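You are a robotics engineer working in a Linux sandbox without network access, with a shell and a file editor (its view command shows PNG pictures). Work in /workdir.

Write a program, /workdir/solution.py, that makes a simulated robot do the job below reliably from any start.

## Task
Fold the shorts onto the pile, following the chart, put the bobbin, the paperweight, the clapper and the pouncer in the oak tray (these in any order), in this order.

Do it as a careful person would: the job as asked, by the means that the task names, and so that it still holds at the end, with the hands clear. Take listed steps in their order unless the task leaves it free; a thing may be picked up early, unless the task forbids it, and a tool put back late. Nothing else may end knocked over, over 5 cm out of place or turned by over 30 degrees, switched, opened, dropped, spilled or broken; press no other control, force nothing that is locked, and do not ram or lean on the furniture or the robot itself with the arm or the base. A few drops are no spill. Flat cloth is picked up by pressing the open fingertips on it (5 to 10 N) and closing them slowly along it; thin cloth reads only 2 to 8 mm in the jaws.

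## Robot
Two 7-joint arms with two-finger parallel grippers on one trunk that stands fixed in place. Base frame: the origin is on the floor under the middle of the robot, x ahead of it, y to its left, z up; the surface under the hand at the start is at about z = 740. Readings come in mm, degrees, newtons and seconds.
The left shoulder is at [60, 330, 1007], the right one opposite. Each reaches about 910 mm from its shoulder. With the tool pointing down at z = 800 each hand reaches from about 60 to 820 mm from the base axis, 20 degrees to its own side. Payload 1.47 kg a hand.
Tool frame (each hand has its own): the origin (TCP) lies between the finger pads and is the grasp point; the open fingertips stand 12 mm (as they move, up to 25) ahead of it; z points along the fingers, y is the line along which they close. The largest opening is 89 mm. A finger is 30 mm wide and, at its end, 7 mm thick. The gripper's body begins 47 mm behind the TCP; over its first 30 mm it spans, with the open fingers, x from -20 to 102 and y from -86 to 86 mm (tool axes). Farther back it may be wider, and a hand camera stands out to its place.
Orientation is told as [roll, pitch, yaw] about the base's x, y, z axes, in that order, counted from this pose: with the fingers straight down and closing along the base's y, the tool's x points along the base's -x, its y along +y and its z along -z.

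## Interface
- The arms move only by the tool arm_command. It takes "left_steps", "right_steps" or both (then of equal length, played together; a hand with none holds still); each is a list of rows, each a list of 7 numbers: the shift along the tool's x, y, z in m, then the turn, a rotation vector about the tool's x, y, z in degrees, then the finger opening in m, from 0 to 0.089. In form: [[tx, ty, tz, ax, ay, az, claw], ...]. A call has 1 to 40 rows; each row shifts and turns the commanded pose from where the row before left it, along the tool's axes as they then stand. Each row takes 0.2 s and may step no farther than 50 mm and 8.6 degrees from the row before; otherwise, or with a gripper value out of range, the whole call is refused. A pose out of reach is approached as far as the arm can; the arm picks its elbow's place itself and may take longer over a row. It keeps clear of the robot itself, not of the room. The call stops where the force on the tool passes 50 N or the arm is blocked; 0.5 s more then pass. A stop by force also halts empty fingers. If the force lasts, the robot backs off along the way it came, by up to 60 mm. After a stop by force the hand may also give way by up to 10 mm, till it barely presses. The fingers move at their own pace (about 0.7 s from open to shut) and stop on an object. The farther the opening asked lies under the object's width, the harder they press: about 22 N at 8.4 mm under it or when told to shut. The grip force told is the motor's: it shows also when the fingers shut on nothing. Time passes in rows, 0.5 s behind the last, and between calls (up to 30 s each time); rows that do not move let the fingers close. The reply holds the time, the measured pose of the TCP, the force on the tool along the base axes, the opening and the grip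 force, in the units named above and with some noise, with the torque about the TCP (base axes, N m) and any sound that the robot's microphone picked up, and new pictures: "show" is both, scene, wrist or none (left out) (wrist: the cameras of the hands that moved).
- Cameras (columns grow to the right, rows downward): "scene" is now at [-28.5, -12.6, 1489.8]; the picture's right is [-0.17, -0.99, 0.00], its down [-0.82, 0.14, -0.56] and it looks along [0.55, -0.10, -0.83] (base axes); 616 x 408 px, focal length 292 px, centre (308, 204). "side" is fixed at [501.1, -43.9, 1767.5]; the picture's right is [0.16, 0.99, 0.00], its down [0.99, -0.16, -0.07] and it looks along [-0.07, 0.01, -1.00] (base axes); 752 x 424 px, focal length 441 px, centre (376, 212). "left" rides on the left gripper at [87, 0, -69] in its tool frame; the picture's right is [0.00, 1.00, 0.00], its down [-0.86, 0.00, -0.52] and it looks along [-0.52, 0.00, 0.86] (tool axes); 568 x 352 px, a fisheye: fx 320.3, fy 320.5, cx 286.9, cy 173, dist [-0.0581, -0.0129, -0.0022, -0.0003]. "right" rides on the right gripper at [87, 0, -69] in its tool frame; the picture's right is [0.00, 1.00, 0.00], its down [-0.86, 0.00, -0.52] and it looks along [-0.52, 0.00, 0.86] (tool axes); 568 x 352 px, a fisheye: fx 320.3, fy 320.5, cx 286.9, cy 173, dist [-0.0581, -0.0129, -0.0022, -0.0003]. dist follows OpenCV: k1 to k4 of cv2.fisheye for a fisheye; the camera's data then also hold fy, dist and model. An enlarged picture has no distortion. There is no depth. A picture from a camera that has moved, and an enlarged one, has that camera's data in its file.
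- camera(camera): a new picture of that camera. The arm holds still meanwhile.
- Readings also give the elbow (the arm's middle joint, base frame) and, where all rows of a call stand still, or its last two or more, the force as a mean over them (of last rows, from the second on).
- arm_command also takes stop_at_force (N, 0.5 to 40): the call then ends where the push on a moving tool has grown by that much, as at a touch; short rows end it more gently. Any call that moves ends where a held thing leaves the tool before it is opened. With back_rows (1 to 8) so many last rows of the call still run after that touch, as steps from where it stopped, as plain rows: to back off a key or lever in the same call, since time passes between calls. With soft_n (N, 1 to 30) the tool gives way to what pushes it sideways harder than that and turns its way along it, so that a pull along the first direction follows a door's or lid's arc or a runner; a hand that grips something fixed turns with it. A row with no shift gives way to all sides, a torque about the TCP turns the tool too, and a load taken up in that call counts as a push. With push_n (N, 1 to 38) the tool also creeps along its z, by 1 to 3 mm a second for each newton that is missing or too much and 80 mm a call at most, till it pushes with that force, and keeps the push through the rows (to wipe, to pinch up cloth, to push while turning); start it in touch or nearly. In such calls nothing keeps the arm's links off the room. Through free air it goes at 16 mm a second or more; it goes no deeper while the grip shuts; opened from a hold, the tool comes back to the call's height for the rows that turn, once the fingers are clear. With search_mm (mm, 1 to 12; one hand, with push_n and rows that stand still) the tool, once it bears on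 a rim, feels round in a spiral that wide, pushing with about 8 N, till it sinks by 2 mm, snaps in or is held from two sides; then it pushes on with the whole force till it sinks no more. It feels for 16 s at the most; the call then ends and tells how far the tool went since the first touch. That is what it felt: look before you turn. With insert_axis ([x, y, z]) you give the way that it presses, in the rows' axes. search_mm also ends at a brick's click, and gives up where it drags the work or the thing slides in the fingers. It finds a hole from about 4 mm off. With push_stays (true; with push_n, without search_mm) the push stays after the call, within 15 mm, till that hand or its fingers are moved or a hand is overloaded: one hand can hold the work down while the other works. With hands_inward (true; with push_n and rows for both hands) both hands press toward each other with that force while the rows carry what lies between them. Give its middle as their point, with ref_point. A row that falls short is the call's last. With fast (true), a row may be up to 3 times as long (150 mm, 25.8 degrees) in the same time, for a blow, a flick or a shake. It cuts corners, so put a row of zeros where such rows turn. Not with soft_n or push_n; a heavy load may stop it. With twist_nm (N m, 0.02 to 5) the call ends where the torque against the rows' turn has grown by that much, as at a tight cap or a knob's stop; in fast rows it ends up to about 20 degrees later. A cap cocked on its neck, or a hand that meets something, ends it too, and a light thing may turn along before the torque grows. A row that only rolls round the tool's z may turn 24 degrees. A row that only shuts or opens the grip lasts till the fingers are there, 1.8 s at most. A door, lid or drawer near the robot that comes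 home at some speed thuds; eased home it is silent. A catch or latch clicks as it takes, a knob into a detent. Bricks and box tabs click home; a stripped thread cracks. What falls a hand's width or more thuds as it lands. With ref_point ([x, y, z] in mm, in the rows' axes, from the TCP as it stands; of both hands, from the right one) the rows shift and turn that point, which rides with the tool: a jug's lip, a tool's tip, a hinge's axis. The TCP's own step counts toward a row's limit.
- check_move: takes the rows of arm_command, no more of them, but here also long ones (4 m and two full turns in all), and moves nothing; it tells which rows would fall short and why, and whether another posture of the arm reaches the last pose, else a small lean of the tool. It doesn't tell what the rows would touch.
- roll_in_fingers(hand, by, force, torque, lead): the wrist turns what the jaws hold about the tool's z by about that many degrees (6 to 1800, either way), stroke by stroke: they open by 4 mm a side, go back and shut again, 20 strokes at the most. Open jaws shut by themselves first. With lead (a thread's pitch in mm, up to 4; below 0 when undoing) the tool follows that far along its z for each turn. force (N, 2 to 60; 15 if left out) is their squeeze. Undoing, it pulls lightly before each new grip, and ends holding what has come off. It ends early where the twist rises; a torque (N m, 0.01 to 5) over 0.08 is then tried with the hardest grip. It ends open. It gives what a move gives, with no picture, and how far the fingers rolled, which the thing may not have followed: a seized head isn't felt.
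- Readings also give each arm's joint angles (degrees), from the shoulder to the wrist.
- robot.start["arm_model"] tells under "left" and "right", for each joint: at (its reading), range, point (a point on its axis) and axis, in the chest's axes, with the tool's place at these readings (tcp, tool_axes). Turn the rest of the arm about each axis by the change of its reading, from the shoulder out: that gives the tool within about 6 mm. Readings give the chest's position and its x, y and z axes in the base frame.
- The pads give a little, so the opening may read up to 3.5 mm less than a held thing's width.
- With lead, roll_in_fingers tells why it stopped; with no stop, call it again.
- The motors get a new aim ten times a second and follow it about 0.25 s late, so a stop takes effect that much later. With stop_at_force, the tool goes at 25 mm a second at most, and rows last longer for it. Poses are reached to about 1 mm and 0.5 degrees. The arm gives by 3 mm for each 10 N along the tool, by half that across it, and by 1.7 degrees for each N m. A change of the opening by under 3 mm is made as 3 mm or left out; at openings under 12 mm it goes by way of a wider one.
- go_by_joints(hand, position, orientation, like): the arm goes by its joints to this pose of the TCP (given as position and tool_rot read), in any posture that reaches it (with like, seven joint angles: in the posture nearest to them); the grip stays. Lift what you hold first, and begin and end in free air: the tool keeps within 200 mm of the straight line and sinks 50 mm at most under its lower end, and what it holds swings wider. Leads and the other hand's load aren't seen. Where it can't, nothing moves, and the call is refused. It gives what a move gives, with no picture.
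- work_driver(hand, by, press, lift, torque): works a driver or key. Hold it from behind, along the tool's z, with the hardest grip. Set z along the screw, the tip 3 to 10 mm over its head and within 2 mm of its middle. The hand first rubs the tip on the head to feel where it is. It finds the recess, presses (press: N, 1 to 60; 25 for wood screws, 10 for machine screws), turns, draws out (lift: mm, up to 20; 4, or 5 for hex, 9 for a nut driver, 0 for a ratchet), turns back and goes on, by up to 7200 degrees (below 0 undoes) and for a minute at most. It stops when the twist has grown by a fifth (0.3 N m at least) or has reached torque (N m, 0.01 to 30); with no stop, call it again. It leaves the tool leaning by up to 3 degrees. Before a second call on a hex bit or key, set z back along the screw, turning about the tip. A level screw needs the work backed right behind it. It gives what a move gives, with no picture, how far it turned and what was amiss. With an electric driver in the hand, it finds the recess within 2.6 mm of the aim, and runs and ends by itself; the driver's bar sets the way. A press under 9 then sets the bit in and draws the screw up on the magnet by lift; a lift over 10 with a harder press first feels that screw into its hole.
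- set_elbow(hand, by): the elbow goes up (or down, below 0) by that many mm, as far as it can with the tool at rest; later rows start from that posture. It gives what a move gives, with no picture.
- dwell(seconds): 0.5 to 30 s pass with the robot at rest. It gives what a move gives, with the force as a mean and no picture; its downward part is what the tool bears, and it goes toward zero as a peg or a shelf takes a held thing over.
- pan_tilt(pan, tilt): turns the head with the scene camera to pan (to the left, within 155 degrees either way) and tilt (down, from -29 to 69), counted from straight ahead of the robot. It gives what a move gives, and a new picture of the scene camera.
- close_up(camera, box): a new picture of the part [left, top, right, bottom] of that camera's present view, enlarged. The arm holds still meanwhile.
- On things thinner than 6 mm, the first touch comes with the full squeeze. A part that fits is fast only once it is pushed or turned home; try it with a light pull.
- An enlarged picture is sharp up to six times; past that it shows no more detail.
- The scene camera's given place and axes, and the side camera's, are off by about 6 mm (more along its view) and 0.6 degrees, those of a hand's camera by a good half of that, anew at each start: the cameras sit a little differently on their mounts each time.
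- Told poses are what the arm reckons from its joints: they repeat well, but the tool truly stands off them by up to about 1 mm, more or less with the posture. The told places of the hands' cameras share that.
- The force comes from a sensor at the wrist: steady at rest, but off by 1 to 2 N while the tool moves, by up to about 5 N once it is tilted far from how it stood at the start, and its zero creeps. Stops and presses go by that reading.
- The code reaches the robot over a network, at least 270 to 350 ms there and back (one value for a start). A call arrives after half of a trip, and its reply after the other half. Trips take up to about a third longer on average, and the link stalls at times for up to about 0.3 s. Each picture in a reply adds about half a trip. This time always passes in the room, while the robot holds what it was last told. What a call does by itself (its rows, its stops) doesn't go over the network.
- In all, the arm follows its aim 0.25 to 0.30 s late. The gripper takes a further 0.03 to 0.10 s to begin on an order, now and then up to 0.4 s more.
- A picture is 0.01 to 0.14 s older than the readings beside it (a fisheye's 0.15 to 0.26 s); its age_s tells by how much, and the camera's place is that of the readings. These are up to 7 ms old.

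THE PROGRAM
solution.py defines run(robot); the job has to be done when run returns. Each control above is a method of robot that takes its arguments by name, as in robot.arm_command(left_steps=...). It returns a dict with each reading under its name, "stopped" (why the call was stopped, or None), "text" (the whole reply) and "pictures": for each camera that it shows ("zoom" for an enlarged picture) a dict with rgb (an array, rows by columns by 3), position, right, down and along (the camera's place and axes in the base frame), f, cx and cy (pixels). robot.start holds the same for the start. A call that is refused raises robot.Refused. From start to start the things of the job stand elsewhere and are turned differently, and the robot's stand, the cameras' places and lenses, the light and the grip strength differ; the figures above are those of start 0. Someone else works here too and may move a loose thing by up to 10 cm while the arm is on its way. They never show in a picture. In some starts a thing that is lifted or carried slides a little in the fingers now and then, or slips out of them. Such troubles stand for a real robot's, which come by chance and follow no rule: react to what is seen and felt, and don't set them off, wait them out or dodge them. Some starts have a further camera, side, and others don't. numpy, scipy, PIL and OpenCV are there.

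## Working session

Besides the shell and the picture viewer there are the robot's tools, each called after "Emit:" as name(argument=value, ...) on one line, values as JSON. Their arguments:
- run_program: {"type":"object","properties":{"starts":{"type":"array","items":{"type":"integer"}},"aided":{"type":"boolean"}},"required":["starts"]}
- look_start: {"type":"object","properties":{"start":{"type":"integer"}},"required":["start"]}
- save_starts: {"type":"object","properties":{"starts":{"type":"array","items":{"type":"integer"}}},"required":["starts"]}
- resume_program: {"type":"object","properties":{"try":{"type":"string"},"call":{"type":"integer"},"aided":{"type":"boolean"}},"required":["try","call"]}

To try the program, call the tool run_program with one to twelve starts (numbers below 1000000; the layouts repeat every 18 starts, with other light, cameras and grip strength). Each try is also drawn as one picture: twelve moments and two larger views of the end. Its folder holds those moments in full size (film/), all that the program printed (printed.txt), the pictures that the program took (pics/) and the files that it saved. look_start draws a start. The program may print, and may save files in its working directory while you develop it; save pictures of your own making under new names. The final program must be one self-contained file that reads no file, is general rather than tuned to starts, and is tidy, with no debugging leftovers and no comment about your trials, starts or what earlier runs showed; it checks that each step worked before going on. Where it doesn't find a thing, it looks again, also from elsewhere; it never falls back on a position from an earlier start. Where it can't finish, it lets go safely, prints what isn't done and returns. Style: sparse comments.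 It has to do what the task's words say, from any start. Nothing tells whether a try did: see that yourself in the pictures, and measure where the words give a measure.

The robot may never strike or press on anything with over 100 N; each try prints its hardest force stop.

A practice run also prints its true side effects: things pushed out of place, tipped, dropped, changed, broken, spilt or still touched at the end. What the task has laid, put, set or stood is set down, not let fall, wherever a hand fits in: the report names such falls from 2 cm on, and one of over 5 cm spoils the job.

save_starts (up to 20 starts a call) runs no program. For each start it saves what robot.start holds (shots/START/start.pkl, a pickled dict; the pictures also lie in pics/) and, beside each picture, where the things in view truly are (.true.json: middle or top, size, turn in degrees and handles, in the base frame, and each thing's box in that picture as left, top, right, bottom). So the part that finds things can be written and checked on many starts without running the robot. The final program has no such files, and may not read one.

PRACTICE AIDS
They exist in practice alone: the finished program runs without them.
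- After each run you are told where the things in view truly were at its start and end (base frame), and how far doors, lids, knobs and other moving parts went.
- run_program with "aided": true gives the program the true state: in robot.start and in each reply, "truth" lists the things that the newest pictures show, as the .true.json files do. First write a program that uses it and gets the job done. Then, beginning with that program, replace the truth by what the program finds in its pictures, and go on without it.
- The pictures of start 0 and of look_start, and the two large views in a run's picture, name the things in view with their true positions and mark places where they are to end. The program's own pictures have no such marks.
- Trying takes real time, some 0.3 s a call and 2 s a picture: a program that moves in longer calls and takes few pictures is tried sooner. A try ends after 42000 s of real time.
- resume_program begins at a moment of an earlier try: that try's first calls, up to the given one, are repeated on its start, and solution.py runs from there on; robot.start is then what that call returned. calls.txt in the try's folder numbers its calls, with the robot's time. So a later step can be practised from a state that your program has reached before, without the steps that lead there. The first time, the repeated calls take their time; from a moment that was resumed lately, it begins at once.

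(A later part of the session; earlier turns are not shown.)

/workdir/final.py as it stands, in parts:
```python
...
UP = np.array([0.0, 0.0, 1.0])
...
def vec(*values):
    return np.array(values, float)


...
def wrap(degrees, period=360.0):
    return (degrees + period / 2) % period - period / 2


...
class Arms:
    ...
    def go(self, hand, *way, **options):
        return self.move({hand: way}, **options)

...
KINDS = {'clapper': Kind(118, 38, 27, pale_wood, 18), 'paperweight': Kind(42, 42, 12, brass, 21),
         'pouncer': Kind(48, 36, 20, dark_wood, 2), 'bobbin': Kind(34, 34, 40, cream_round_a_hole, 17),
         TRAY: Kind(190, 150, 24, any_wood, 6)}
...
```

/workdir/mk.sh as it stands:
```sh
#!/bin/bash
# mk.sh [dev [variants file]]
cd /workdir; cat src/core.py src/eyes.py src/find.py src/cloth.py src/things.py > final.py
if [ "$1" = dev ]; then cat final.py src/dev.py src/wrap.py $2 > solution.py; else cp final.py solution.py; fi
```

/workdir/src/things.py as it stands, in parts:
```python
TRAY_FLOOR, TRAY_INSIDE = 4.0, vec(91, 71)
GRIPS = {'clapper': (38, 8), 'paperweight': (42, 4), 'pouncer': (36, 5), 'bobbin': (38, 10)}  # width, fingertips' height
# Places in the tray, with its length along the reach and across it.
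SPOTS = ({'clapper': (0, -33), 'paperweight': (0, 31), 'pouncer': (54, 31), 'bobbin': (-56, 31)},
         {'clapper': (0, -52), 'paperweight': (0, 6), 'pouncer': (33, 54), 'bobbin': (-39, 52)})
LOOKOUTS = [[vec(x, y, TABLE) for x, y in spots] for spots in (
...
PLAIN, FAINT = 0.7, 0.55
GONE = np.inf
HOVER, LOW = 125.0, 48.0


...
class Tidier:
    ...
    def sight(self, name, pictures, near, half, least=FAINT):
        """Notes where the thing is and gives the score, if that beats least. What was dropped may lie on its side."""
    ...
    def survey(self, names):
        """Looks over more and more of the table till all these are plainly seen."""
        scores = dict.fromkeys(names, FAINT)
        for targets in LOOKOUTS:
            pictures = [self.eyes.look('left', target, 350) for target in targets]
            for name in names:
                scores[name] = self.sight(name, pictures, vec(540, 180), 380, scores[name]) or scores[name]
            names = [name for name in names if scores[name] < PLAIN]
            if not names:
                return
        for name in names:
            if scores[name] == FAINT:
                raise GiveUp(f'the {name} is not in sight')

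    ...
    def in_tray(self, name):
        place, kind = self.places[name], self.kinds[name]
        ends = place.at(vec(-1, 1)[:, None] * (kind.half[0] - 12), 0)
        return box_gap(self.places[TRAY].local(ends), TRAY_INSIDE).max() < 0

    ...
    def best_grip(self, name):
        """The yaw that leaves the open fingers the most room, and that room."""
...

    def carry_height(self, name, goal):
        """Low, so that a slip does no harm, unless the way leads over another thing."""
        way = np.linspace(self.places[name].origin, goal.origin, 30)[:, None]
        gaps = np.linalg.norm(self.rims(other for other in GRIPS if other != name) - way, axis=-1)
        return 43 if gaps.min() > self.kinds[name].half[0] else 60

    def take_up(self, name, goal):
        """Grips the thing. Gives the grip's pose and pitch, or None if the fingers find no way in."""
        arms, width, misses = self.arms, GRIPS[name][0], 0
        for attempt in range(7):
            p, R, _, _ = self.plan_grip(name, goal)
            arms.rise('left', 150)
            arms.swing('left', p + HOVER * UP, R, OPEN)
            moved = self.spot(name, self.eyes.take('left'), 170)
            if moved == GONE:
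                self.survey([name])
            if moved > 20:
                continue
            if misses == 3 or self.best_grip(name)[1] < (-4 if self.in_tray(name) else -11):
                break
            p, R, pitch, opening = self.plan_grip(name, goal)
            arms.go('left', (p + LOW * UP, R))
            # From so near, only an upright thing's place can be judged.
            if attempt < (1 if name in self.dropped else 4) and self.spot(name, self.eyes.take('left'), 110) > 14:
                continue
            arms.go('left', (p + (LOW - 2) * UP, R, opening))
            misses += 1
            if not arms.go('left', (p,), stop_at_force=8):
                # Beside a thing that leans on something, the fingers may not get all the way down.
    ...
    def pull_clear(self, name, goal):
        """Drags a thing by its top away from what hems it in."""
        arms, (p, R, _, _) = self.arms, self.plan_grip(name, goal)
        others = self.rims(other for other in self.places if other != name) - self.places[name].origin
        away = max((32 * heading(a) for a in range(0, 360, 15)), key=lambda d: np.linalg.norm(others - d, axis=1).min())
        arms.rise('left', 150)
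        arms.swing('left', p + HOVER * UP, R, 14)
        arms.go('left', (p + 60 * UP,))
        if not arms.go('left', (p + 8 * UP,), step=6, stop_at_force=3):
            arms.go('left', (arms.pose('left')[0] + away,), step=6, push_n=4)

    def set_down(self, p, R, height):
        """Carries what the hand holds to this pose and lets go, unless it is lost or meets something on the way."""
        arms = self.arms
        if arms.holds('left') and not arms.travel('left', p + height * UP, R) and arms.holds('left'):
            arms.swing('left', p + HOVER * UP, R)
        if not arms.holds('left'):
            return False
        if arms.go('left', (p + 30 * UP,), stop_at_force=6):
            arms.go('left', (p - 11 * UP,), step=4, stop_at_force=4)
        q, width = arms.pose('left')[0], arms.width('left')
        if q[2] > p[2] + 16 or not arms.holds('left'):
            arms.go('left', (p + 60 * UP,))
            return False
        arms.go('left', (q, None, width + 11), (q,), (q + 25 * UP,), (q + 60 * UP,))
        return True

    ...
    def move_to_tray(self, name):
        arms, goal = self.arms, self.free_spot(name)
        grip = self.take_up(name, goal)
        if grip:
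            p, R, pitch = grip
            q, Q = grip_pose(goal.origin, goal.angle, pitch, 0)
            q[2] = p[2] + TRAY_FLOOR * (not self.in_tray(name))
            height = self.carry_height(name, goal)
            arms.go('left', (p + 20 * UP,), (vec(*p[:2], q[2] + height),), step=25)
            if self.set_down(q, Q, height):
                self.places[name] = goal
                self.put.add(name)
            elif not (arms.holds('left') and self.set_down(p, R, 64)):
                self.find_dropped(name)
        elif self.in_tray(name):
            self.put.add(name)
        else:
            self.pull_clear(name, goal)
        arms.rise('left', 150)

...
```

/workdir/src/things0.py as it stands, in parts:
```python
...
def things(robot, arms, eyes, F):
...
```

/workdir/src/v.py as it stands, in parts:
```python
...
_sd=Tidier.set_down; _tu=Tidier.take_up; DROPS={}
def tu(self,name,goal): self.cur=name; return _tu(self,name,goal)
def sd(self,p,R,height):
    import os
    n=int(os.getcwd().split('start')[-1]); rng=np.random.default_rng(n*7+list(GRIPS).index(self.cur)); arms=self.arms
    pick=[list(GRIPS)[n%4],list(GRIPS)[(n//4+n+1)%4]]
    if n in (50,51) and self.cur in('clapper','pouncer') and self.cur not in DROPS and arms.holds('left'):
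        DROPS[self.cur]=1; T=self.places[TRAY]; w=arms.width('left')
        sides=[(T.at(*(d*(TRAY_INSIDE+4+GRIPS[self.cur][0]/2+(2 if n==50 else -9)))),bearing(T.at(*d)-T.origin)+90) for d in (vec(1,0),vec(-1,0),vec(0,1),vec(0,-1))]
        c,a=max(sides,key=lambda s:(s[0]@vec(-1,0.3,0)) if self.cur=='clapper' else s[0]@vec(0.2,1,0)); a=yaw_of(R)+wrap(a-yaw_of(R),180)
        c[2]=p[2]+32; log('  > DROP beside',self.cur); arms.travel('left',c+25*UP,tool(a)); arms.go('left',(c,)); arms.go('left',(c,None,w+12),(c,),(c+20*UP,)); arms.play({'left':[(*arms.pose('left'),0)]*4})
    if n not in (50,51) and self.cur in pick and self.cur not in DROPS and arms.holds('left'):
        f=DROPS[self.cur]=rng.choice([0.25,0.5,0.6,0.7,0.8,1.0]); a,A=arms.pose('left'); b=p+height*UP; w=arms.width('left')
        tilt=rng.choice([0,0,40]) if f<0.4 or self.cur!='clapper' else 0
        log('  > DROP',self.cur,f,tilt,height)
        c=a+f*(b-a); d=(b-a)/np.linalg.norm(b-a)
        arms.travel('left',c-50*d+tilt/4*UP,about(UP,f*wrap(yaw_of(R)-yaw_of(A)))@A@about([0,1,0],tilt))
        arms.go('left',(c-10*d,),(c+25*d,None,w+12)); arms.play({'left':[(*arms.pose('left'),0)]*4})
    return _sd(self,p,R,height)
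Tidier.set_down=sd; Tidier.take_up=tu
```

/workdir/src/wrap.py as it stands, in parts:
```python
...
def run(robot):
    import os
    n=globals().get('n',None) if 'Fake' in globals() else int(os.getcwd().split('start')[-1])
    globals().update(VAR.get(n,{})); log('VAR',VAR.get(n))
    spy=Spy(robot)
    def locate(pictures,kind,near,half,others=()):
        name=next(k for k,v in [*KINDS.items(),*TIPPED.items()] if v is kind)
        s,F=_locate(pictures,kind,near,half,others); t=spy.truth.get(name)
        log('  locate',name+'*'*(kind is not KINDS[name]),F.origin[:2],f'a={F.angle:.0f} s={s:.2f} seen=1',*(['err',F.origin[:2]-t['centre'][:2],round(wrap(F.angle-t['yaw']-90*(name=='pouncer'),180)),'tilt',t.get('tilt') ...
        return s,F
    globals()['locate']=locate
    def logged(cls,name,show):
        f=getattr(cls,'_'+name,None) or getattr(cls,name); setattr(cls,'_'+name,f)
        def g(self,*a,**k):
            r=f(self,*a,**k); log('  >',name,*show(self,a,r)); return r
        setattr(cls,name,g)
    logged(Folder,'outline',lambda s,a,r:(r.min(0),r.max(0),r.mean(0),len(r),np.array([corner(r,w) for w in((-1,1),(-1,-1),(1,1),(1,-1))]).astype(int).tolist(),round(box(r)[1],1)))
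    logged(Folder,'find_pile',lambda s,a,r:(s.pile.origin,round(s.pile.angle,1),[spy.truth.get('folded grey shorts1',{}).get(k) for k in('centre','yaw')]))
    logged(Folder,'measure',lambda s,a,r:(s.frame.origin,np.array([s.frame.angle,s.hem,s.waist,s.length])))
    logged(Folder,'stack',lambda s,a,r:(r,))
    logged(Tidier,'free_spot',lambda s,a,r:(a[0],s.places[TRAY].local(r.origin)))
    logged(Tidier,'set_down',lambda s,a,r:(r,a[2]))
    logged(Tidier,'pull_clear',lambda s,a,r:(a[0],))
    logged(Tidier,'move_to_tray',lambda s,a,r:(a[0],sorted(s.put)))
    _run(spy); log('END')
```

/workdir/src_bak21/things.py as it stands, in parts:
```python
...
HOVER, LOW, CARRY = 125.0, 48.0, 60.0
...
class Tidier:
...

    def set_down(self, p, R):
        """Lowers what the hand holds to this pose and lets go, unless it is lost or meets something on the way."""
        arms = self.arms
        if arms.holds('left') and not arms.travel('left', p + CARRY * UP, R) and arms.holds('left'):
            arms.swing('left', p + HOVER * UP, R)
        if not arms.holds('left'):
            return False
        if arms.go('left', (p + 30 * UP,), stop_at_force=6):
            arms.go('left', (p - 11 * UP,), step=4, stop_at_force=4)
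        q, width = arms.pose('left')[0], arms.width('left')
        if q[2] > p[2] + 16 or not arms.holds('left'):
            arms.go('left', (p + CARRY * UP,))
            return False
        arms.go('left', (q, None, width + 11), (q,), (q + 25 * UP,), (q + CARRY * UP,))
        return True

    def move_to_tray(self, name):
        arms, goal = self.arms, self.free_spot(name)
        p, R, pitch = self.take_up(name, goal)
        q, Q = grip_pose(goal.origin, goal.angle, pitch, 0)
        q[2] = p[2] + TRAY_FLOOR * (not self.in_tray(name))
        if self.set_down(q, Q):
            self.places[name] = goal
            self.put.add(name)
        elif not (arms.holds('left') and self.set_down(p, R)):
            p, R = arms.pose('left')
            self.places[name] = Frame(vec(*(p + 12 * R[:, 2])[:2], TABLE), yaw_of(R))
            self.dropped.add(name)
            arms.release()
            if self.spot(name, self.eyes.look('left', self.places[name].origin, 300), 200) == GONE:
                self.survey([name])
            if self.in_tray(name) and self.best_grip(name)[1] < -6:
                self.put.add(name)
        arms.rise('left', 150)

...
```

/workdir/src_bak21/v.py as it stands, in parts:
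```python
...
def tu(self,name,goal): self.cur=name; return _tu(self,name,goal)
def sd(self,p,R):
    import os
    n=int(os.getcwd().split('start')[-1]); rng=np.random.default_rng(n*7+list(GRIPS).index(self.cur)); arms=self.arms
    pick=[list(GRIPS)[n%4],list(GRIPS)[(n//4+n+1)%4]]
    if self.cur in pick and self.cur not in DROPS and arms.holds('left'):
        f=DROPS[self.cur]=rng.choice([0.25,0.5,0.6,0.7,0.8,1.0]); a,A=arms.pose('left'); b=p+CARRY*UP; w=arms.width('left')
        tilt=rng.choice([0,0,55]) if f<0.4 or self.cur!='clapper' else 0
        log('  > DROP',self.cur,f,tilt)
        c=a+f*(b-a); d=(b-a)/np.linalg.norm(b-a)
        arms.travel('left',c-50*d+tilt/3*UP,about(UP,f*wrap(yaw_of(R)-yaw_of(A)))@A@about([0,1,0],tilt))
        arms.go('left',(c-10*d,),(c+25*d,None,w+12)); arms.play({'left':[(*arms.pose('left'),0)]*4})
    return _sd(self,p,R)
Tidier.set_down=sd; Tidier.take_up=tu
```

```bash
cd /workdir; echo == 38; sed -e 's/ q=.*ey=[0-9]*//' runs/022_start38/log.txt | grep -v ' go_by \| truth ' | grep -v "w=88" | cut -c1-130 | awk '/DROP pouncer/{c=1} c' | head -24; grep -n "DROP\|set_down\|move_to_tray" runs/022_start38/log.txt; sed -e 's/ q=.*ey=[0-9]*//' runs/022_start38/log.txt | grep '^#3[0-6] ' | grep -v truth | cut -c1-130; echo == 36; sed -e 's/ q=.*ey=[0-9]*//' runs/022_start36/log.txt | grep -v ' go_by \| truth ' | grep -v "w=88" | cut -c1-110 | awk '/DROP pouncer/{c=1} c' | head -40; grep "move_to_tray\|pull_clear" runs/022_start36/log.txt
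```

```text
== 38
  > DROP pouncer 0.8 40 60
#89 arm_c t=147.2 rt=381 l p=[616,94,843] r=[0,40,175] F=[0.8,0.5,-0.6] w=36.0 g=28.4  
#90 arm_c t=149.0 rt=385 l p=[687,120,835] r=[0,40,176] F=[0.9,0.2,-0.3] w=47.5 g=0.0  
#91 arm_c t=151.1 rt=389 l p=[687,120,835] r=[0,40,176] F=[1.0,0.2,-0.3] w=0.0 g=21.0  
  > set_down False 60
#92 arm_c t=152.6 rt=392 l p=[687,120,900] r=[0,40,176] F=[1.0,0.2,-0.2] w=0.0 g=21.2  
  locate pouncer [721.9  74.3] a=90 s=0.55 seen=1 err [ 21.9 -37.7] -85 tilt 0 [744.0, 770.0]
  locate pouncer* [722.9  76.3] a=0 s=0.53 seen=1 err [ 22.9 -35.7] 5 tilt 0 [744.0, 770.0]
  locate pouncer [717.2  65.4] a=13 s=0.60 seen=1 err [ 17.2 -46.6] 18 tilt 0 [744.0, 770.0]
  locate pouncer* [640.  60.] a=0 s=0.53 seen=1 err [-60. -52.] 5 tilt 0 [744.0, 770.0]
  locate pouncer [703.1 113. ] a=167 s=0.92 seen=1 err [3.1 1. ] -8 tilt 0 [744.0, 770.0]
  locate pouncer* [703. 110.] a=0 s=0.77 seen=1 err [ 3. -2.] 5 tilt 0 [744.0, 770.0]
  > move_to_tray pouncer ['clapper', 'paperweight']
  locate oak tray [680.1  69.1] a=97 s=0.90 seen=1 err [1.1 0.1] 0 tilt 0 [740.0, 765.0]
  locate clapper [688.5  11.3] a=10 s=0.74 seen=1 err [ 3.5 -5.7] 2 tilt 0 [744.0, 776.0]
  locate paperweight [681.4  75.3] a=0 s=0.98 seen=1 err [2.4 0.3] 76 tilt 0 [744.0, 780.0]
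  > free_spot bobbin [52. 39.]
  locate bobbin [427. 170.] a=0 s=0.80 seen=1 err [ 1. -1.] -2 tilt 0 [740.0, 780.0]
  locate bobbin [425. 172.] a=0 s=0.78 seen=1 err [-1.  1.] -2 tilt 0 [740.0, 780.0]
#117 arm_c t=188.5 rt=484 l p=[427,170,821] r=[0,0,156] F=[0.4,0.2,-0.5] w=62.0 g=0.2  
#118 arm_c t=191.2 rt=490 l p=[426,170,776] r=[0,0,156] F=[0.5,0.1,-0.1] w=62.0 g=0.0  
#119 arm_c t=193.3 rt=496 l p=[427,171,775] r=[0,0,157] F=[0.4,0.5,-0.4] w=38.0 g=27.7  
#120 arm_c t=194.8 rt=500 l p=[428,169,822] r=[0,0,157] F=[0.1,0.3,-1.0] w=38.0 g=27.8  
#121 arm_c t=196.9 rt=507 l p=[634,116,821] r=[0,0,-173] F=[0.4,0.4,-0.2] w=38.0 g=28.1  
44:  > DROP clapper 0.6 0 43
48:  > set_down False 43
56:  > move_to_tray clapper []
76:  > set_down True 60
78:  > move_to_tray clapper ['clapper']
100:  > set_down True 43
102:  > move_to_tray paperweight ['clapper', 'paperweight']
125:  > DROP pouncer 0.8 40 60
129:  > set_down False 60
154:  > move_to_tray pouncer ['clapper', 'paperweight']
176:  > set_down True 43
178:  > move_to_tray bobbin ['bobbin', 'clapper', 'paperweight']
193:  > move_to_tray pouncer ['bobbin', 'clapper', 'paperweight', 'pouncer']
#30 arm_c t=49.9 rt=137 l p=[450,270,774] r=[0,2,146] F=[-0.3,-0.1,2.3] w=34.6 g=27.8  
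#31 arm_c t=51.4 rt=141 l p=[449,270,821] r=[0,2,146] F=[0.7,0.2,-0.9] w=34.6 g=27.7  
#32 arm_c t=53.4 rt=147 l p=[557,155,821] r=[0,2,170] F=[0.5,0.4,-0.9] w=34.6 g=27.4  
#33 arm_c t=55.5 rt=152 l p=[608,100,822] r=[0,2,170] F=[0.1,0.2,0.1] w=46.9 g=0.1  
#34 arm_c t=56.9 rt=155 l p=[608,100,822] r=[0,2,170] F=[-0.3,-0.5,1.7] w=0.0 g=22.6 stopped in row 2 (left hand): the held thing 
#35 arm_c t=58.2 rt=159 l p=[608,100,899] r=[0,2,170] F=[-0.2,0.4,-0.5] w=0.0 g=22.3  
#36 arm_c t=59.3 rt=161 r p=[440,-300,1007] r=[0,0,-180] F=[0.1,0.1,-0.2] w=88.8 g=0.0-333  
== 36
  > DROP pouncer 0.5 0 60
#89 arm_c t=149.5 rt=379 l p=[477,107,835] r=[0,0,-180] F=[-0.1,-0.2,-0.4] w=36.0 g=25.9  
#90 arm_c t=151.3 rt=383 l p=[546,135,835] r=[0,0,180] F=[0.1,-0.4,-0.1] w=47.9 g=0.0  
#91 arm_c t=153.4 rt=388 l p=[546,135,835] r=[0,0,180] F=[0.0,-0.1,0.0] w=0.0 g=22.4  
  > set_down False 60
#92 arm_c t=154.7 rt=390 l p=[545,135,899] r=[0,0,180] F=[-0.2,0.0,-0.6] w=0.0 g=22.7  
  locate pouncer [540.7 119.3] a=114 s=0.47 seen=1 err [-2.3 -8.7] -62 tilt 64 [743.0, 798.0]
  locate pouncer* [536.7 128.2] a=0 s=0.59 seen=1 err [-6.3  0.2] 3 tilt 64 [743.0, 798.0]
  > move_to_tray pouncer ['clapper', 'paperweight']
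  locate oak tray [583.3 121. ] a=82 s=0.95 seen=1 err [1.3 2. ] 0 tilt 0 [740.0, 765.0]
  locate clapper [581.7  64.8] a=173 s=0.76 seen=1 err [-1.3 -3.2] 2 tilt 0 [744.0, 776.0]
  locate paperweight [587.1 128.1] a=0 s=0.86 seen=1 err [2.1 1.1] 27 tilt 0 [744.0, 780.0]
  > free_spot pouncer [ 54. -39.]
  locate pouncer [521.3 117.7] a=87 s=0.59 seen=1 err [-21.7 -10.3] -90 tilt 64 [743.0, 798.0]
  locate pouncer* [525.7 128.2] a=0 s=0.63 seen=1 err [-17.3   0.2] 3 tilt 64 [743.0, 798.0]
  locate pouncer [542.  143.9] a=103 s=0.56 seen=1 err [-1.  15.9] -74 tilt 64 [743.0, 798.0]
  locate pouncer* [541.3 140.7] a=0 s=0.62 seen=1 err [-1.7 12.7] 3 tilt 64 [743.0, 798.0]
  locate pouncer [529.9 136.9] a=86 s=0.52 seen=1 err [-13.1   8.9] 88 tilt 64 [743.0, 798.0]
  locate pouncer* [533.  135.9] a=0 s=0.54 seen=1 err [-10.    7.9] 3 tilt 64 [743.0, 798.0]
  locate pouncer [195.  -1.] a=90 s=0.64 seen=1 err [-348. -129.] -87 tilt 64 [743.0, 798.0]
  locate pouncer* [539. 122.] a=0 s=0.60 seen=1 err [-4. -6.] 3 tilt 64 [743.0, 798.0]
  locate pouncer [226.  24.] a=66 s=0.55 seen=1 err [-317. -104.] 68 tilt 64 [743.0, 798.0]
  locate pouncer* [542. 140.] a=0 s=0.61 seen=1 err [-1. 12.] 3 tilt 64 [743.0, 798.0]
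  locate pouncer [195. 429.] a=90 s=0.47 seen=1 err [-348.  301.] -87 tilt 64 [743.0, 798.0]
  locate pouncer* [331. 136.] a=0 s=0.65 seen=1 err [-212.    8.] 3 tilt 64 [743.0, 798.0]
  locate pouncer [192.  82.] a=90 s=0.45 seen=1 err [-351.  -46.] -87 tilt 64 [743.0, 798.0]
  locate pouncer* [251. 154.] a=0 s=0.46 seen=1 err [-292.   26.] 3 tilt 64 [743.0, 798.0]
  locate pouncer [196.  -2.] a=90 s=0.64 seen=1 err [-347. -130.] -87 tilt 64 [743.0, 798.0]
  locate pouncer* [540. 123.] a=0 s=0.59 seen=1 err [-3. -5.] 3 tilt 64 [743.0, 798.0]
  locate pouncer [545.1 139.9] a=93 s=0.53 seen=1 err [ 2.1 11.9] -84 tilt 64 [743.0, 798.0]
  locate pouncer* [542. 140.] a=0 s=0.60 seen=1 err [-1. 12.] 3 tilt 64 [743.0, 798.0]
  locate pouncer [195. 404.] a=94 s=0.48 seen=1 err [-348.  276.] -82 tilt 64 [743.0, 798.0]
  locate pouncer* [331. 135.] a=0 s=0.62 seen=1 err [-212.    7.] 3 tilt 64 [743.0, 798.0]
  locate pouncer [295.  89.] a=0 s=0.28 seen=1 err [-248.  -39.] 3 tilt 64 [743.0, 798.0]
  locate pouncer* [224. 103.] a=0 s=0.50 seen=1 err [-319.  -25.] 3 tilt 64 [743.0, 798.0]
  locate pouncer [196. -15.] a=90 s=0.63 seen=1 err [-347. -143.] -87 tilt 64 [743.0, 798.0]
  locate pouncer* [539. 123.] a=0 s=0.60 seen=1 err [-4. -5.] 3 tilt 64 [743.0, 798.0]
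  locate pouncer [545.2 137.7] a=93 s=0.53 seen=1 err [2.2 9.7] -84 tilt 64 [743.0, 798.0]
  locate pouncer* [542. 140.] a=0 s=0.61 seen=1 err [-1. 12.] 3 tilt 64 [743.0, 798.0]
  locate pouncer [195. 403.] a=90 s=0.47 seen=1 err [-348.  275.] -87 tilt 64 [743.0, 798.0]
  > move_to_tray clapper []
  > move_to_tray clapper ['clapper']
  > move_to_tray paperweight ['clapper', 'paperweight']
  > move_to_tray pouncer ['clapper', 'paperweight']
  > pull_clear pouncer
  > move_to_tray pouncer ['clapper', 'paperweight']
  > pull_clear pouncer
  > move_to_tray pouncer ['clapper', 'paperweight']
  > move_to_tray bobbin ['bobbin', 'clapper', 'paperweight']
  > pull_clear pouncer
  > move_to_tray pouncer ['bobbin', 'clapper', 'paperweight']
  > move_to_tray pouncer ['bobbin', 'clapper', 'paperweight', 'pouncer']
```

```bash
cd /workdir && for k in 37 39 43 48 50 51; do echo == $k; grep "DROP\|set_down\|pull_clear\|move_to_tray" runs/022_start$k/log.txt | cut -c1-60 | tr '\n' ';' | sed 's/  > //g; s/\[[^]]*\]\?//g'; echo; done
```

```text
== 37
set_down True 60;move_to_tray clapper ;DROP paperweight 1.0 40 43;set_down False 43;move_to_tray paperweight ;set_down True 43;move_to_tray pouncer ;DROP bobbin 0.8 40 43;set_down False 43;move_to_tray bobbin ;move_to_tray paperweight 
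== 39
set_down False 60;move_to_tray clapper ;set_down True 60;move_to_tray clapper ;DROP paperweight 0.7 40 60;set_down False 60;move_to_tray paperweight ;set_down True 43;move_to_tray paperweight ;set_down True 60;move_to_tray pouncer 
== 43
set_down True 60;move_to_tray clapper ;set_down True 43;move_to_tray paperweight ;DROP pouncer 0.6 0 43;set_down False 43;move_to_tray pouncer ;DROP bobbin 0.8 0 43;set_down False 43;move_to_tray bobbin ;set_down True 43;move_to_tray bobbin ;pull_clear pouncer;move_to_tray pouncer 
== 48
DROP clapper 0.6 0 60;set_down False 60;move_to_tray clapper ;DROP paperweight 0.5 0 43;set_down False 43;move_to_tray paperweight ;set_down True 43;move_to_tray paperweight ;set_down True 43;move_to_tray pouncer ;set_down True 60;move_to_tray bobbin ;set_down True 60;move_to_tray clapper 
== 50
DROP beside clapper;set_down False 60;move_to_tray clapper ;set_down True 60;move_to_tray paperweight ;DROP beside pouncer;set_down False 60;move_to_tray pouncer ;set_down True 60;move_to_tray bobbin ;pull_clear pouncer;move_to_tray pouncer ;set_down True 43;move_to_tray pouncer 
== 51
DROP beside clapper;set_down False 60;move_to_tray clapper ;set_down True 60;move_to_tray paperweight ;DROP beside pouncer;set_down False 60;move_to_tray pouncer ;set_down True 43;move_to_tray pouncer ;set_down True 43;move_to_tray bobbin ;set_down True 60;move_to_tray clapper 
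```

```bash
cd /workdir && python3 - <<'EOF'
s=open('src/things.py').read()
def rep(a,b):
    global s
    assert s.count(a)==1,a
    s=s.replace(a,b)
rep("GRIPS = {'clapper': (38, 8), 'paperweight': (42, 4), 'pouncer': (36, 5), 'bobbin': (38, 10)}  # width, fingertips' height",
    "# Width in the jaws and the fingertips' height. The tall things go last.\nGRIPS = {'clapper': (38, 8), 'pouncer': (36, 5), 'paperweight': (42, 4), 'bobbin': (38, 10)}")
rep("'pouncer': (33, 54), 'bobbin': (-39, 52)","'pouncer': (41, 54), 'bobbin': (-39, 52)")
rep("HOVER, LOW = 125.0, 48.0","HOVER, LOW = 125.0, 48.0\nLIFT, CARRY = 60.0, 44.0  # the way slopes down to the tray, so that a slip does no harm")
a=s.index("    def carry_height"); b=s.index("    def take_up(self")
s=s[:a]+s[b:]
rep('''            for name in names:
                scores[name] = self.sight(name, pictures, vec(540, 180), 380, scores[name]) or scores[name]
''','''            for name in names:
                if name in self.dropped:
                    scores[name] = self.sight(name, pictures, self.places[name].origin, 110, scores[name]) or scores[name]
                least = max(scores[name], PLAIN if name in self.dropped else FAINT)
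                scores[name] = self.sight(name, pictures, vec(540, 180), 380, least) or scores[name]
''')
rep('''            if moved > 20:
                continue
            if misses == 3 or self.best_grip(name)[1] < (-4 if self.in_tray(name) else -11):
                break
''','''            if self.in_tray(name) and self.kinds[name] is not KINDS[name]:
                break
            if moved > 20:
                continue
            if misses == 3 or self.best_grip(name)[1] < (-4 if self.in_tray(name) else -11):
                break
''')
rep("def set_down(self, p, R, height):","def set_down(self, p, R):")
rep("p + height * UP, R)","p + CARRY * UP, R)")
rep("arms.go('left', (p + 60 * UP,))\n            return False","arms.go('left', (p + LIFT * UP,))\n            return False")
rep("(q + 25 * UP,), (q + 60 * UP,))","(q + 25 * UP,), (q + LIFT * UP,))")
rep("arms.go('left', (p + 60 * UP,))\n        if not arms.go('left', (p + 8","arms.go('left', (p + LIFT * UP,))\n        if not arms.go('left', (p + 8")
rep('''            height = self.carry_height(name, goal)
            arms.go('left', (p + 20 * UP,), (vec(*p[:2], q[2] + height),), step=25)
            if self.set_down(q, Q, height):''','''            arms.go('left', (p + 20 * UP,), (vec(*p[:2], q[2] + LIFT - TRAY_FLOOR),), step=25)
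            if self.set_down(q, Q):''')
rep("self.set_down(p, R, 64)","self.set_down(p, R)")
open('src/things.py','w').write(s)
v=open('src/v.py').read()
v=v.replace("def sd(self,p,R,height):","def sd(self,p,R):").replace("b=p+height*UP","b=p+CARRY*UP").replace("return _sd(self,p,R,height)","return _sd(self,p,R)").replace("f,tilt,height)","f,tilt)")
open('src/v.py','w').write(v)
w=open('src/wrap.py').read().replace("(r,a[2])","(r,)")
open('src/wrap.py','w').write(w)
EOF
./mk.sh dev src/empty.py; python3 tf.py 0 4 9 2>&1 | tail -5
```

```text
0 [ 303. -200.] t 306 calls 140 gap 149 39 y 371 28 J7 157 [] 
4 [ 403. -250.] t 309 calls 141 gap 143 26 y 353 64 J7 152 [] 
9 [ 403. -250.] t 305 calls 140 gap 143 26 y 356 72 J7 149 [] 
```

Emit:
run_program(starts=[54,55,56,57,40,59,26,30,31,32,34,35], aided=true)

```text
start 54: the program ran to its end; ended at 310 s after 165 calls; force stops 0; side effects: none; picture: runs/023_start54/film.png
truly, at the start (base frame, mm): blue shorts middle [484.0, -200.0, 743.0], its own corners (two of the hem, then the upper outer ends) [[303.0, 40.0, 748.0], [303.0, -440.0, 748.0], [667.0, -348.0, 748.0], [666.0, -55.0, 752.0]], the middle of its top edge [667.0, -200.0, 742.0], 100% lying open; bobbin middle [323.0, 106.0, 760.0], turned 94.0 degrees; hem tray top [582.0, 119.0, 744.0], turned -99.0 degrees; paperweight middle [443.0, 154.0, 758.0], turned 97.0 degrees; clapper middle [441.0, 274.0, 756.0], turned -105.0 degrees; pouncer middle [415.0, 81.0, 753.0], turned -82.0 degrees; oak tray middle [582.0, 119.0, 752.0], turned -99.0 degrees; folding chart middle [827.0, -135.0, 873.0], turned -99.0 degrees
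truly, at the end (base frame, mm): blue shorts middle [479.0, -584.0, 782.0], its own corners (two of the hem, then the upper outer ends) [[515.0, -696.0, 773.0], [532.0, -710.0, 769.0], [566.0, -648.0, 772.0], [580.0, -647.0, 788.0]], the middle of its top edge [605.0, -512.0, 778.0], 30% lying open; bobbin middle [553.0, 179.0, 764.0], turned 126.0 degrees; hem tray top [582.0, 121.0, 744.0], turned -98.0 degrees; paperweight middle [585.0, 122.0, 762.0], turned 109.0 degrees; clapper middle [576.0, 66.0, 760.0], turned 172.0 degrees; pouncer middle [627.0, 170.0, 757.0], turned -98.0 degrees; oak tray middle [582.0, 121.0, 752.0], turned -98.0 degrees; folded grey shorts middle [496.0, -600.0, 763.0], turned -100.0 degrees; folded grey shorts middle [496.0, -588.0, 747.0], turned -102.0 degrees
# 121 stopped in row 3 (left hand): the held thing left the tool; the commanded pose is now the measured one []

start 55: the program ran to its end; ended at 272 s after 148 calls; force stops 0; side effects: none; picture: runs/023_start55/film.png
truly, at the start (base frame, mm): blue shorts middle [434.0, -250.0, 743.0], its own corners (two of the hem, then the upper outer ends) [[253.0, -10.0, 748.0], [253.0, -490.0, 748.0], [617.0, -398.0, 748.0], [616.0, -105.0, 752.0]], the middle of its top edge [617.0, -250.0, 742.0], 100% lying open; bobbin middle [446.0, 242.0, 760.0], turned -55.0 degrees; hem tray top [539.0, 93.0, 744.0], turned -95.0 degrees; paperweight middle [258.0, 30.0, 758.0], turned -90.0 degrees; clapper middle [298.0, 309.0, 756.0], turned 156.0 degrees; pouncer middle [391.0, 156.0, 753.0], turned -107.0 degrees; folding chart middle [767.0, -268.0, 873.0], turned -78.0 degrees; oak tray middle [539.0, 93.0, 752.0], turned -95.0 degrees
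truly, at the end (base frame, mm): blue shorts middle [450.0, -638.0, 781.0], its own corners (two of the hem, then the upper outer ends) [[533.0, -725.0, 772.0], [562.0, -725.0, 773.0], [553.0, -652.0, 772.0], [565.0, -642.0, 785.0]], the middle of its top edge [524.0, -516.0, 775.0], 30% lying open; bobbin middle [505.0, 151.0, 764.0], turned -48.0 degrees; hem tray top [539.0, 94.0, 744.0], turned -95.0 degrees; paperweight middle [538.0, 101.0, 762.0], turned -39.0 degrees; clapper middle [539.0, 42.0, 760.0], turned 175.0 degrees; pouncer middle [582.0, 147.0, 757.0], turned -99.0 degrees; oak tray middle [539.0, 94.0, 752.0], turned -95.0 degrees; folding chart middle [767.0, -268.0, 873.0], turned -78.0 degrees; folded grey shorts middle [472.0, -652.0, 763.0], turned -73.0 degrees; folded grey shorts middle [464.0, -644.0, 747.0], turned -76.0 degrees

start 56: the program ran to its end; ended at 288 s after 154 calls; force stops 0; side effects: none; picture: runs/023_start56/film.png
truly, at the start (base frame, mm): blue shorts middle [584.0, -250.0, 743.0], its own corners (two of the hem, then the upper outer ends) [[403.0, -10.0, 748.0], [403.0, -490.0, 748.0], [767.0, -397.0, 748.0], [766.0, -105.0, 752.0]], the middle of its top edge [767.0, -250.0, 742.0], 100% lying open; bobbin middle [426.0, 171.0, 760.0], turned 2.0 degrees; hem tray top [678.0, 69.0, 744.0], turned -83.0 degrees; paperweight middle [584.0, 249.0, 758.0], turned 89.0 degrees; clapper middle [453.0, 265.0, 756.0], turned 145.0 degrees; pouncer middle [501.0, 56.0, 753.0], turned 24.0 degrees; oak tray middle [678.0, 69.0, 752.0], turned -83.0 degrees
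truly, at the end (base frame, mm): blue shorts middle [572.0, -652.0, 783.0], its own corners (two of the hem, then the upper outer ends) [[650.0, -746.0, 772.0], [663.0, -744.0, 774.0], [666.0, -683.0, 772.0], [683.0, -681.0, 788.0]], the middle of its top edge [665.0, -554.0, 775.0], 29% lying open; bobbin middle [634.0, 121.0, 764.0], turned 33.0 degrees; hem tray top [678.0, 72.0, 744.0], turned -83.0 degrees; paperweight middle [675.0, 78.0, 762.0], turned 95.0 degrees; clapper middle [690.0, 22.0, 760.0], turned -173.0 degrees; pouncer middle [711.0, 132.0, 757.0], turned 97.0 degrees; oak tray middle [678.0, 72.0, 752.0], turned -83.0 degrees

start 57: the program ran to its end; ended at 287 s after 150 calls; force stops 0; side effects: none; picture: runs/023_start57/film.png
truly, at the start (base frame, mm): blue shorts middle [434.0, -250.0, 743.0], its own corners (two of the hem, then the upper outer ends) [[253.0, -10.0, 748.0], [253.0, -490.0, 748.0], [617.0, -398.0, 748.0], [616.0, -105.0, 752.0]], the middle of its top edge [617.0, -250.0, 742.0], 100% lying open; bobbin middle [378.0, 143.0, 760.0], turned 88.0 degrees; hem tray top [540.0, 141.0, 744.0], turned -84.0 degrees; paperweight middle [282.0, 30.0, 758.0], turned 72.0 degrees; clapper middle [318.0, 250.0, 756.0], turned 100.0 degrees; pouncer middle [386.0, 30.0, 753.0], turned -114.0 degrees; oak tray middle [540.0, 141.0, 752.0], turned -84.0 degrees; folding chart middle [747.0, -139.0, 873.0], turned -89.0 degrees
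truly, at the end (base frame, mm): blue shorts middle [396.0, -657.0, 782.0], its own corners (two of the hem, then the upper outer ends) [[434.0, -771.0, 772.0], [445.0, -785.0, 771.0], [472.0, -723.0, 772.0], [486.0, -733.0, 788.0]], the middle of its top edge [524.0, -598.0, 781.0], 29% lying open; bobbin middle [495.0, 189.0, 764.0], turned 125.0 degrees; hem tray top [540.0, 142.0, 744.0], turned -84.0 degrees; paperweight middle [541.0, 147.0, 762.0], turned 126.0 degrees; clapper middle [546.0, 89.0, 760.0], turned -174.0 degrees; pouncer middle [571.0, 201.0, 757.0], turned -88.0 degrees; oak tray middle [540.0, 142.0, 752.0], turned -84.0 degrees; folding chart middle [747.0, -139.0, 873.0], turned -89.0 degrees; folded grey shorts middle [415.0, -662.0, 763.0], turned -99.0 degrees; folded grey shorts middle [413.0, -652.0, 747.0], turned -101.0 degrees

start 40: the program ran to its end; ended at 294 s after 147 calls; force stops 0; side effects: none; picture: runs/023_start40/film.png
truly, at the start (base frame, mm): blue shorts middle [584.0, -250.0, 743.0], its own corners (two of the hem, then the upper outer ends) [[403.0, -10.0, 748.0], [403.0, -490.0, 748.0], [767.0, -397.0, 748.0], [766.0, -105.0, 752.0]], the middle of its top edge [767.0, -250.0, 742.0], 100% lying open; bobbin middle [463.0, 47.0, 760.0], turned -86.0 degrees; hem tray top [742.0, 126.0, 744.0], turned -79.0 degrees; paperweight middle [511.0, 117.0, 758.0], turned 116.0 degrees; clapper middle [550.0, 228.0, 756.0], turned -106.0 degrees; pouncer middle [555.0, 22.0, 753.0], turned -65.0 degrees
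truly, at the end (base frame, mm): blue shorts middle [696.0, -641.0, 781.0], its own corners (two of the hem, then the upper outer ends) [[709.0, -762.0, 772.0], [718.0, -786.0, 779.0], [751.0, -724.0, 774.0], [775.0, -719.0, 787.0]], the middle of its top edge [828.0, -614.0, 772.0], 30% lying open; bobbin middle [695.0, 168.0, 764.0], turned -41.0 degrees; hem tray top [743.0, 126.0, 744.0], turned -79.0 degrees; paperweight middle [742.0, 130.0, 762.0], turned 152.0 degrees; clapper middle [751.0, 72.0, 760.0], turned -169.0 degrees; pouncer middle [775.0, 186.0, 757.0], turned -78.0 degrees; oak tray middle [743.0, 126.0, 752.0], turned -79.0 degrees

start 59: the program ran to its end; ended at 275 s after 150 calls; force stops 0; side effects: none; picture: runs/023_start59/film.png
truly, at the start (base frame, mm): blue shorts middle [434.0, -200.0, 743.0], its own corners (two of the hem, then the upper outer ends) [[253.0, 40.0, 748.0], [253.0, -440.0, 748.0], [617.0, -348.0, 748.0], [616.0, -55.0, 752.0]], the middle of its top edge [617.0, -200.0, 742.0], 100% lying open; bobbin middle [433.0, 58.0, 760.0], turned 95.0 degrees; hem tray top [587.0, 152.0, 744.0], turned -102.0 degrees; paperweight middle [354.0, 246.0, 758.0], turned -18.0 degrees; clapper middle [276.0, 143.0, 756.0], turned -56.0 degrees; pouncer middle [278.0, 247.0, 753.0], turned -2.0 degrees; oak tray middle [587.0, 152.0, 752.0], turned -102.0 degrees
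truly, at the end (base frame, mm): blue shorts middle [509.0, -535.0, 781.0], its own corners (two of the hem, then the upper outer ends) [[567.0, -643.0, 772.0], [588.0, -657.0, 778.0], [607.0, -574.0, 772.0], [622.0, -569.0, 786.0]], the middle of its top edge [614.0, -436.0, 776.0], 30% lying open; bobbin middle [559.0, 211.0, 764.0], turned 119.0 degrees; hem tray top [588.0, 153.0, 744.0], turned -102.0 degrees; paperweight middle [589.0, 158.0, 762.0], turned -13.0 degrees; clapper middle [580.0, 101.0, 760.0], turned -12.0 degrees; pouncer middle [638.0, 197.0, 757.0], turned 78.0 degrees; oak tray middle [588.0, 153.0, 752.0], turned -102.0 degrees; folded grey shorts middle [535.0, -554.0, 763.0], turned -87.0 degrees; folded grey shorts middle [531.0, -555.0, 747.0], turned -89.0 degrees; folding chart middle [808.0, -287.0, 873.0], turned -89.0 degrees

start 26: the program ran to its end; ended at 286 s after 150 calls; force stops 0; side effects: none; picture: runs/023_start26/film.png
truly, at the start (base frame, mm): blue shorts middle [534.0, -250.0, 743.0], its own corners (two of the hem, then the upper outer ends) [[353.0, -10.0, 748.0], [353.0, -490.0, 748.0], [717.0, -397.0, 748.0], [716.0, -105.0, 752.0]], the middle of its top edge [717.0, -250.0, 742.0], 100% lying open; bobbin middle [368.0, 228.0, 760.0], turned -150.0 degrees; hem tray top [629.0, 81.0, 744.0], turned -102.0 degrees; paperweight middle [459.0, 57.0, 758.0], turned -20.0 degrees; clapper middle [413.0, 150.0, 756.0], turned 168.0 degrees; pouncer middle [472.0, 281.0, 753.0], turned 14.0 degrees; oak tray middle [629.0, 81.0, 752.0], turned -102.0 degrees
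truly, at the end (base frame, mm): blue shorts middle [560.0, -609.0, 782.0], its own corners (two of the hem, then the upper outer ends) [[615.0, -701.0, 772.0], [638.0, -711.0, 769.0], [658.0, -653.0, 772.0], [677.0, -649.0, 789.0]], the middle of its top edge [673.0, -518.0, 775.0], 30% lying open; bobbin middle [602.0, 141.0, 764.0], turned -144.0 degrees; hem tray top [629.0, 81.0, 744.0], turned -102.0 degrees; paperweight middle [631.0, 85.0, 762.0], turned 2.0 degrees; clapper middle [622.0, 28.0, 760.0], turned 167.0 degrees; pouncer middle [681.0, 125.0, 757.0], turned 77.0 degrees; oak tray middle [629.0, 81.0, 752.0], turned -102.0 degrees; folded grey shorts middle [569.0, -623.0, 763.0], turned -88.0 degrees; folded grey shorts middle [565.0, -623.0, 747.0], turned -91.0 degrees

start 30: the program ran to its end; ended at 300 s after 154 calls; force stops 0; side effects: none; picture: runs/023_start30/film.png
truly, at the start (base frame, mm): blue shorts middle [484.0, -150.0, 743.0], its own corners (two of the hem, then the upper outer ends) [[303.0, 90.0, 748.0], [303.0, -390.0, 748.0], [667.0, -298.0, 748.0], [666.0, -5.0, 752.0]], the middle of its top edge [667.0, -150.0, 742.0], 100% lying open; bobbin middle [428.0, 168.0, 760.0], turned 57.0 degrees; hem tray top [564.0, 184.0, 744.0], turned -85.0 degrees; paperweight middle [382.0, 360.0, 758.0], turned 8.0 degrees; clapper middle [321.0, 244.0, 756.0], turned -81.0 degrees; pouncer middle [571.0, 337.0, 753.0], turned 71.0 degrees; oak tray middle [564.0, 184.0, 752.0], turned -85.0 degrees
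truly, at the end (base frame, mm): blue shorts middle [560.0, -529.0, 783.0], its own corners (two of the hem, then the upper outer ends) [[584.0, -619.0, 779.0], [608.0, -661.0, 774.0], [642.0, -602.0, 772.0], [661.0, -594.0, 784.0]], the middle of its top edge [690.0, -473.0, 773.0], 31% lying open; bobbin middle [519.0, 236.0, 764.0], turned 83.0 degrees; hem tray top [564.0, 186.0, 744.0], turned -85.0 degrees; paperweight middle [564.0, 190.0, 762.0], turned 7.0 degrees; clapper middle [568.0, 133.0, 760.0], turned 5.0 degrees; pouncer middle [600.0, 245.0, 757.0], turned 94.0 degrees; oak tray middle [564.0, 186.0, 752.0], turned -85.0 degrees; folded grey shorts middle [568.0, -551.0, 763.0], turned -105.0 degrees; folded grey shorts middle [570.0, -535.0, 747.0], turned -107.0 degrees

start 31: the program ran to its end; ended at 297 s after 152 calls; force stops 0; side effects: none; picture: runs/023_start31/film.png
truly, at the start (base frame, mm): blue shorts middle [434.0, -150.0, 743.0], its own corners (two of the hem, then the upper outer ends) [[253.0, 90.0, 748.0], [253.0, -390.0, 748.0], [617.0, -298.0, 748.0], [616.0, -5.0, 752.0]], the middle of its top edge [617.0, -150.0, 742.0], 100% lying open; bobbin middle [333.0, 326.0, 760.0], turned 126.0 degrees; hem tray top [509.0, 187.0, 744.0], turned -107.0 degrees; paperweight middle [256.0, 205.0, 758.0], turned 108.0 degrees; clapper middle [367.0, 164.0, 756.0], turned 81.0 degrees; pouncer middle [541.0, 386.0, 753.0], turned 0.0 degrees; oak tray middle [509.0, 187.0, 752.0], turned -107.0 degrees
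truly, at the end (base frame, mm): blue shorts middle [451.0, -547.0, 782.0], its own corners (two of the hem, then the upper outer ends) [[498.0, -639.0, 774.0], [523.0, -657.0, 773.0], [553.0, -595.0, 770.0], [566.0, -586.0, 790.0]], the middle of its top edge [565.0, -456.0, 774.0], 31% lying open; bobbin middle [486.0, 251.0, 764.0], turned 111.0 degrees; hem tray top [510.0, 189.0, 744.0], turned -106.0 degrees; paperweight middle [513.0, 197.0, 762.0], turned 124.0 degrees; clapper middle [497.0, 141.0, 760.0], turned 163.0 degrees; pouncer middle [566.0, 230.0, 757.0], turned -107.0 degrees; oak tray middle [510.0, 189.0, 752.0], turned -106.0 degrees; folded grey shorts middle [456.0, -561.0, 763.0], turned -86.0 degrees; folded grey shorts middle [453.0, -561.0, 747.0], turned -88.0 degrees; folding chart middle [767.0, -269.0, 873.0], turned -91.0 degrees

start 32: the program ran to its end; ended at 307 s after 161 calls; force stops 0; side effects: none; picture: runs/023_start32/film.png
truly, at the start (base frame, mm): blue shorts middle [534.0, -250.0, 743.0], its own corners (two of the hem, then the upper outer ends) [[353.0, -10.0, 748.0], [353.0, -490.0, 748.0], [717.0, -398.0, 748.0], [716.0, -105.0, 752.0]], the middle of its top edge [717.0, -250.0, 742.0], 100% lying open; bobbin middle [480.0, 61.0, 760.0], turned -96.0 degrees; hem tray top [725.0, 102.0, 744.0], turned -107.0 degrees; paperweight middle [358.0, 253.0, 758.0], turned 132.0 degrees; clapper middle [459.0, 148.0, 756.0], turned -2.0 degrees; pouncer middle [582.0, 20.0, 753.0], turned -110.0 degrees; oak tray middle [725.0, 102.0, 752.0], turned -107.0 degrees
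truly, at the end (base frame, mm): blue shorts middle [600.0, -642.0, 783.0], its own corners (two of the hem, then the upper outer ends) [[621.0, -682.0, 772.0], [674.0, -706.0, 776.0], [701.0, -686.0, 772.0], [712.0, -667.0, 789.0]], the middle of its top edge [701.0, -550.0, 772.0], 30% lying open; bobbin middle [705.0, 165.0, 764.0], turned -81.0 degrees; hem tray top [725.0, 103.0, 744.0], turned -107.0 degrees; paperweight middle [729.0, 109.0, 762.0], turned 130.0 degrees; clapper middle [713.0, 52.0, 760.0], turned -18.0 degrees; pouncer middle [779.0, 146.0, 757.0], turned -111.0 degrees; oak tray middle [725.0, 103.0, 752.0], turned -107.0 degrees
# 83 stopped in row 3 (left hand): the held thing left the tool; the commanded pose is now the measured one []

start 34: the program ran to its end; ended at 301 s after 165 calls; force stops 0; side effects: none; picture: runs/023_start34/film.png
truly, at the start (base frame, mm): blue shorts middle [484.0, -250.0, 743.0], its own corners (two of the hem, then the upper outer ends) [[303.0, -10.0, 748.0], [303.0, -490.0, 748.0], [667.0, -398.0, 748.0], [666.0, -105.0, 752.0]], the middle of its top edge [667.0, -250.0, 742.0], 100% lying open; bobbin middle [352.0, 71.0, 760.0], turned 107.0 degrees; hem tray top [682.0, 92.0, 744.0], turned -114.0 degrees; paperweight middle [392.0, 139.0, 758.0], turned 82.0 degrees; clapper middle [410.0, 277.0, 756.0], turned 69.0 degrees; pouncer middle [498.0, 3.0, 753.0], turned 96.0 degrees; oak tray middle [682.0, 92.0, 752.0], turned -114.0 degrees; folding chart middle [836.0, -327.0, 873.0], turned -97.0 degrees
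truly, at the end (base frame, mm): blue shorts middle [512.0, -608.0, 782.0], its own corners (two of the hem, then the upper outer ends) [[563.0, -709.0, 780.0], [594.0, -727.0, 778.0], [613.0, -643.0, 772.0], [627.0, -636.0, 788.0]], the middle of its top edge [616.0, -503.0, 774.0], 31% lying open; bobbin middle [669.0, 159.0, 764.0], turned 130.0 degrees; hem tray top [683.0, 94.0, 744.0], turned -114.0 degrees; paperweight middle [687.0, 101.0, 762.0], turned 89.0 degrees; clapper middle [656.0, 51.0, 760.0], turned -24.0 degrees; pouncer middle [740.0, 132.0, 757.0], turned 63.0 degrees; oak tray middle [683.0, 94.0, 752.0], turned -114.0 degrees; folded grey shorts middle [535.0, -631.0, 763.0], turned -88.0 degrees; folded grey shorts middle [531.0, -632.0, 747.0], turned -91.0 degrees; folding chart middle [836.0, -327.0, 873.0], turned -97.0 degrees

start 35: the program ran to its end; ended at 301 s after 150 calls; force stops 0; side effects: none; picture: runs/023_start35/film.png
truly, at the start (base frame, mm): blue shorts middle [584.0, -250.0, 743.0], its own corners (two of the hem, then the upper outer ends) [[403.0, -10.0, 748.0], [403.0, -490.0, 748.0], [767.0, -397.0, 748.0], [766.0, -105.0, 752.0]], the middle of its top edge [767.0, -250.0, 742.0], 100% lying open; bobbin middle [580.0, 242.0, 760.0], turned -87.0 degrees; hem tray top [799.0, 97.0, 744.0], turned -89.0 degrees; paperweight middle [536.0, 143.0, 758.0], turned -105.0 degrees; clapper middle [420.0, 171.0, 756.0], turned -97.0 degrees; pouncer middle [505.0, 46.0, 753.0], turned 131.0 degrees
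truly, at the end (base frame, mm): blue shorts middle [692.0, -627.0, 783.0], its own corners (two of the hem, then the upper outer ends) [[754.0, -717.0, 773.0], [782.0, -733.0, 775.0], [787.0, -656.0, 772.0], [812.0, -643.0, 792.0]], the middle of its top edge [788.0, -535.0, 772.0], 30% lying open; bobbin middle [758.0, 149.0, 764.0], turned -77.0 degrees; hem tray top [799.0, 97.0, 744.0], turned -89.0 degrees; paperweight middle [797.0, 104.0, 762.0], turned -82.0 degrees; clapper middle [795.0, 45.0, 760.0], turned 2.0 degrees; pouncer middle [838.0, 152.0, 757.0], turned 92.0 degrees
```

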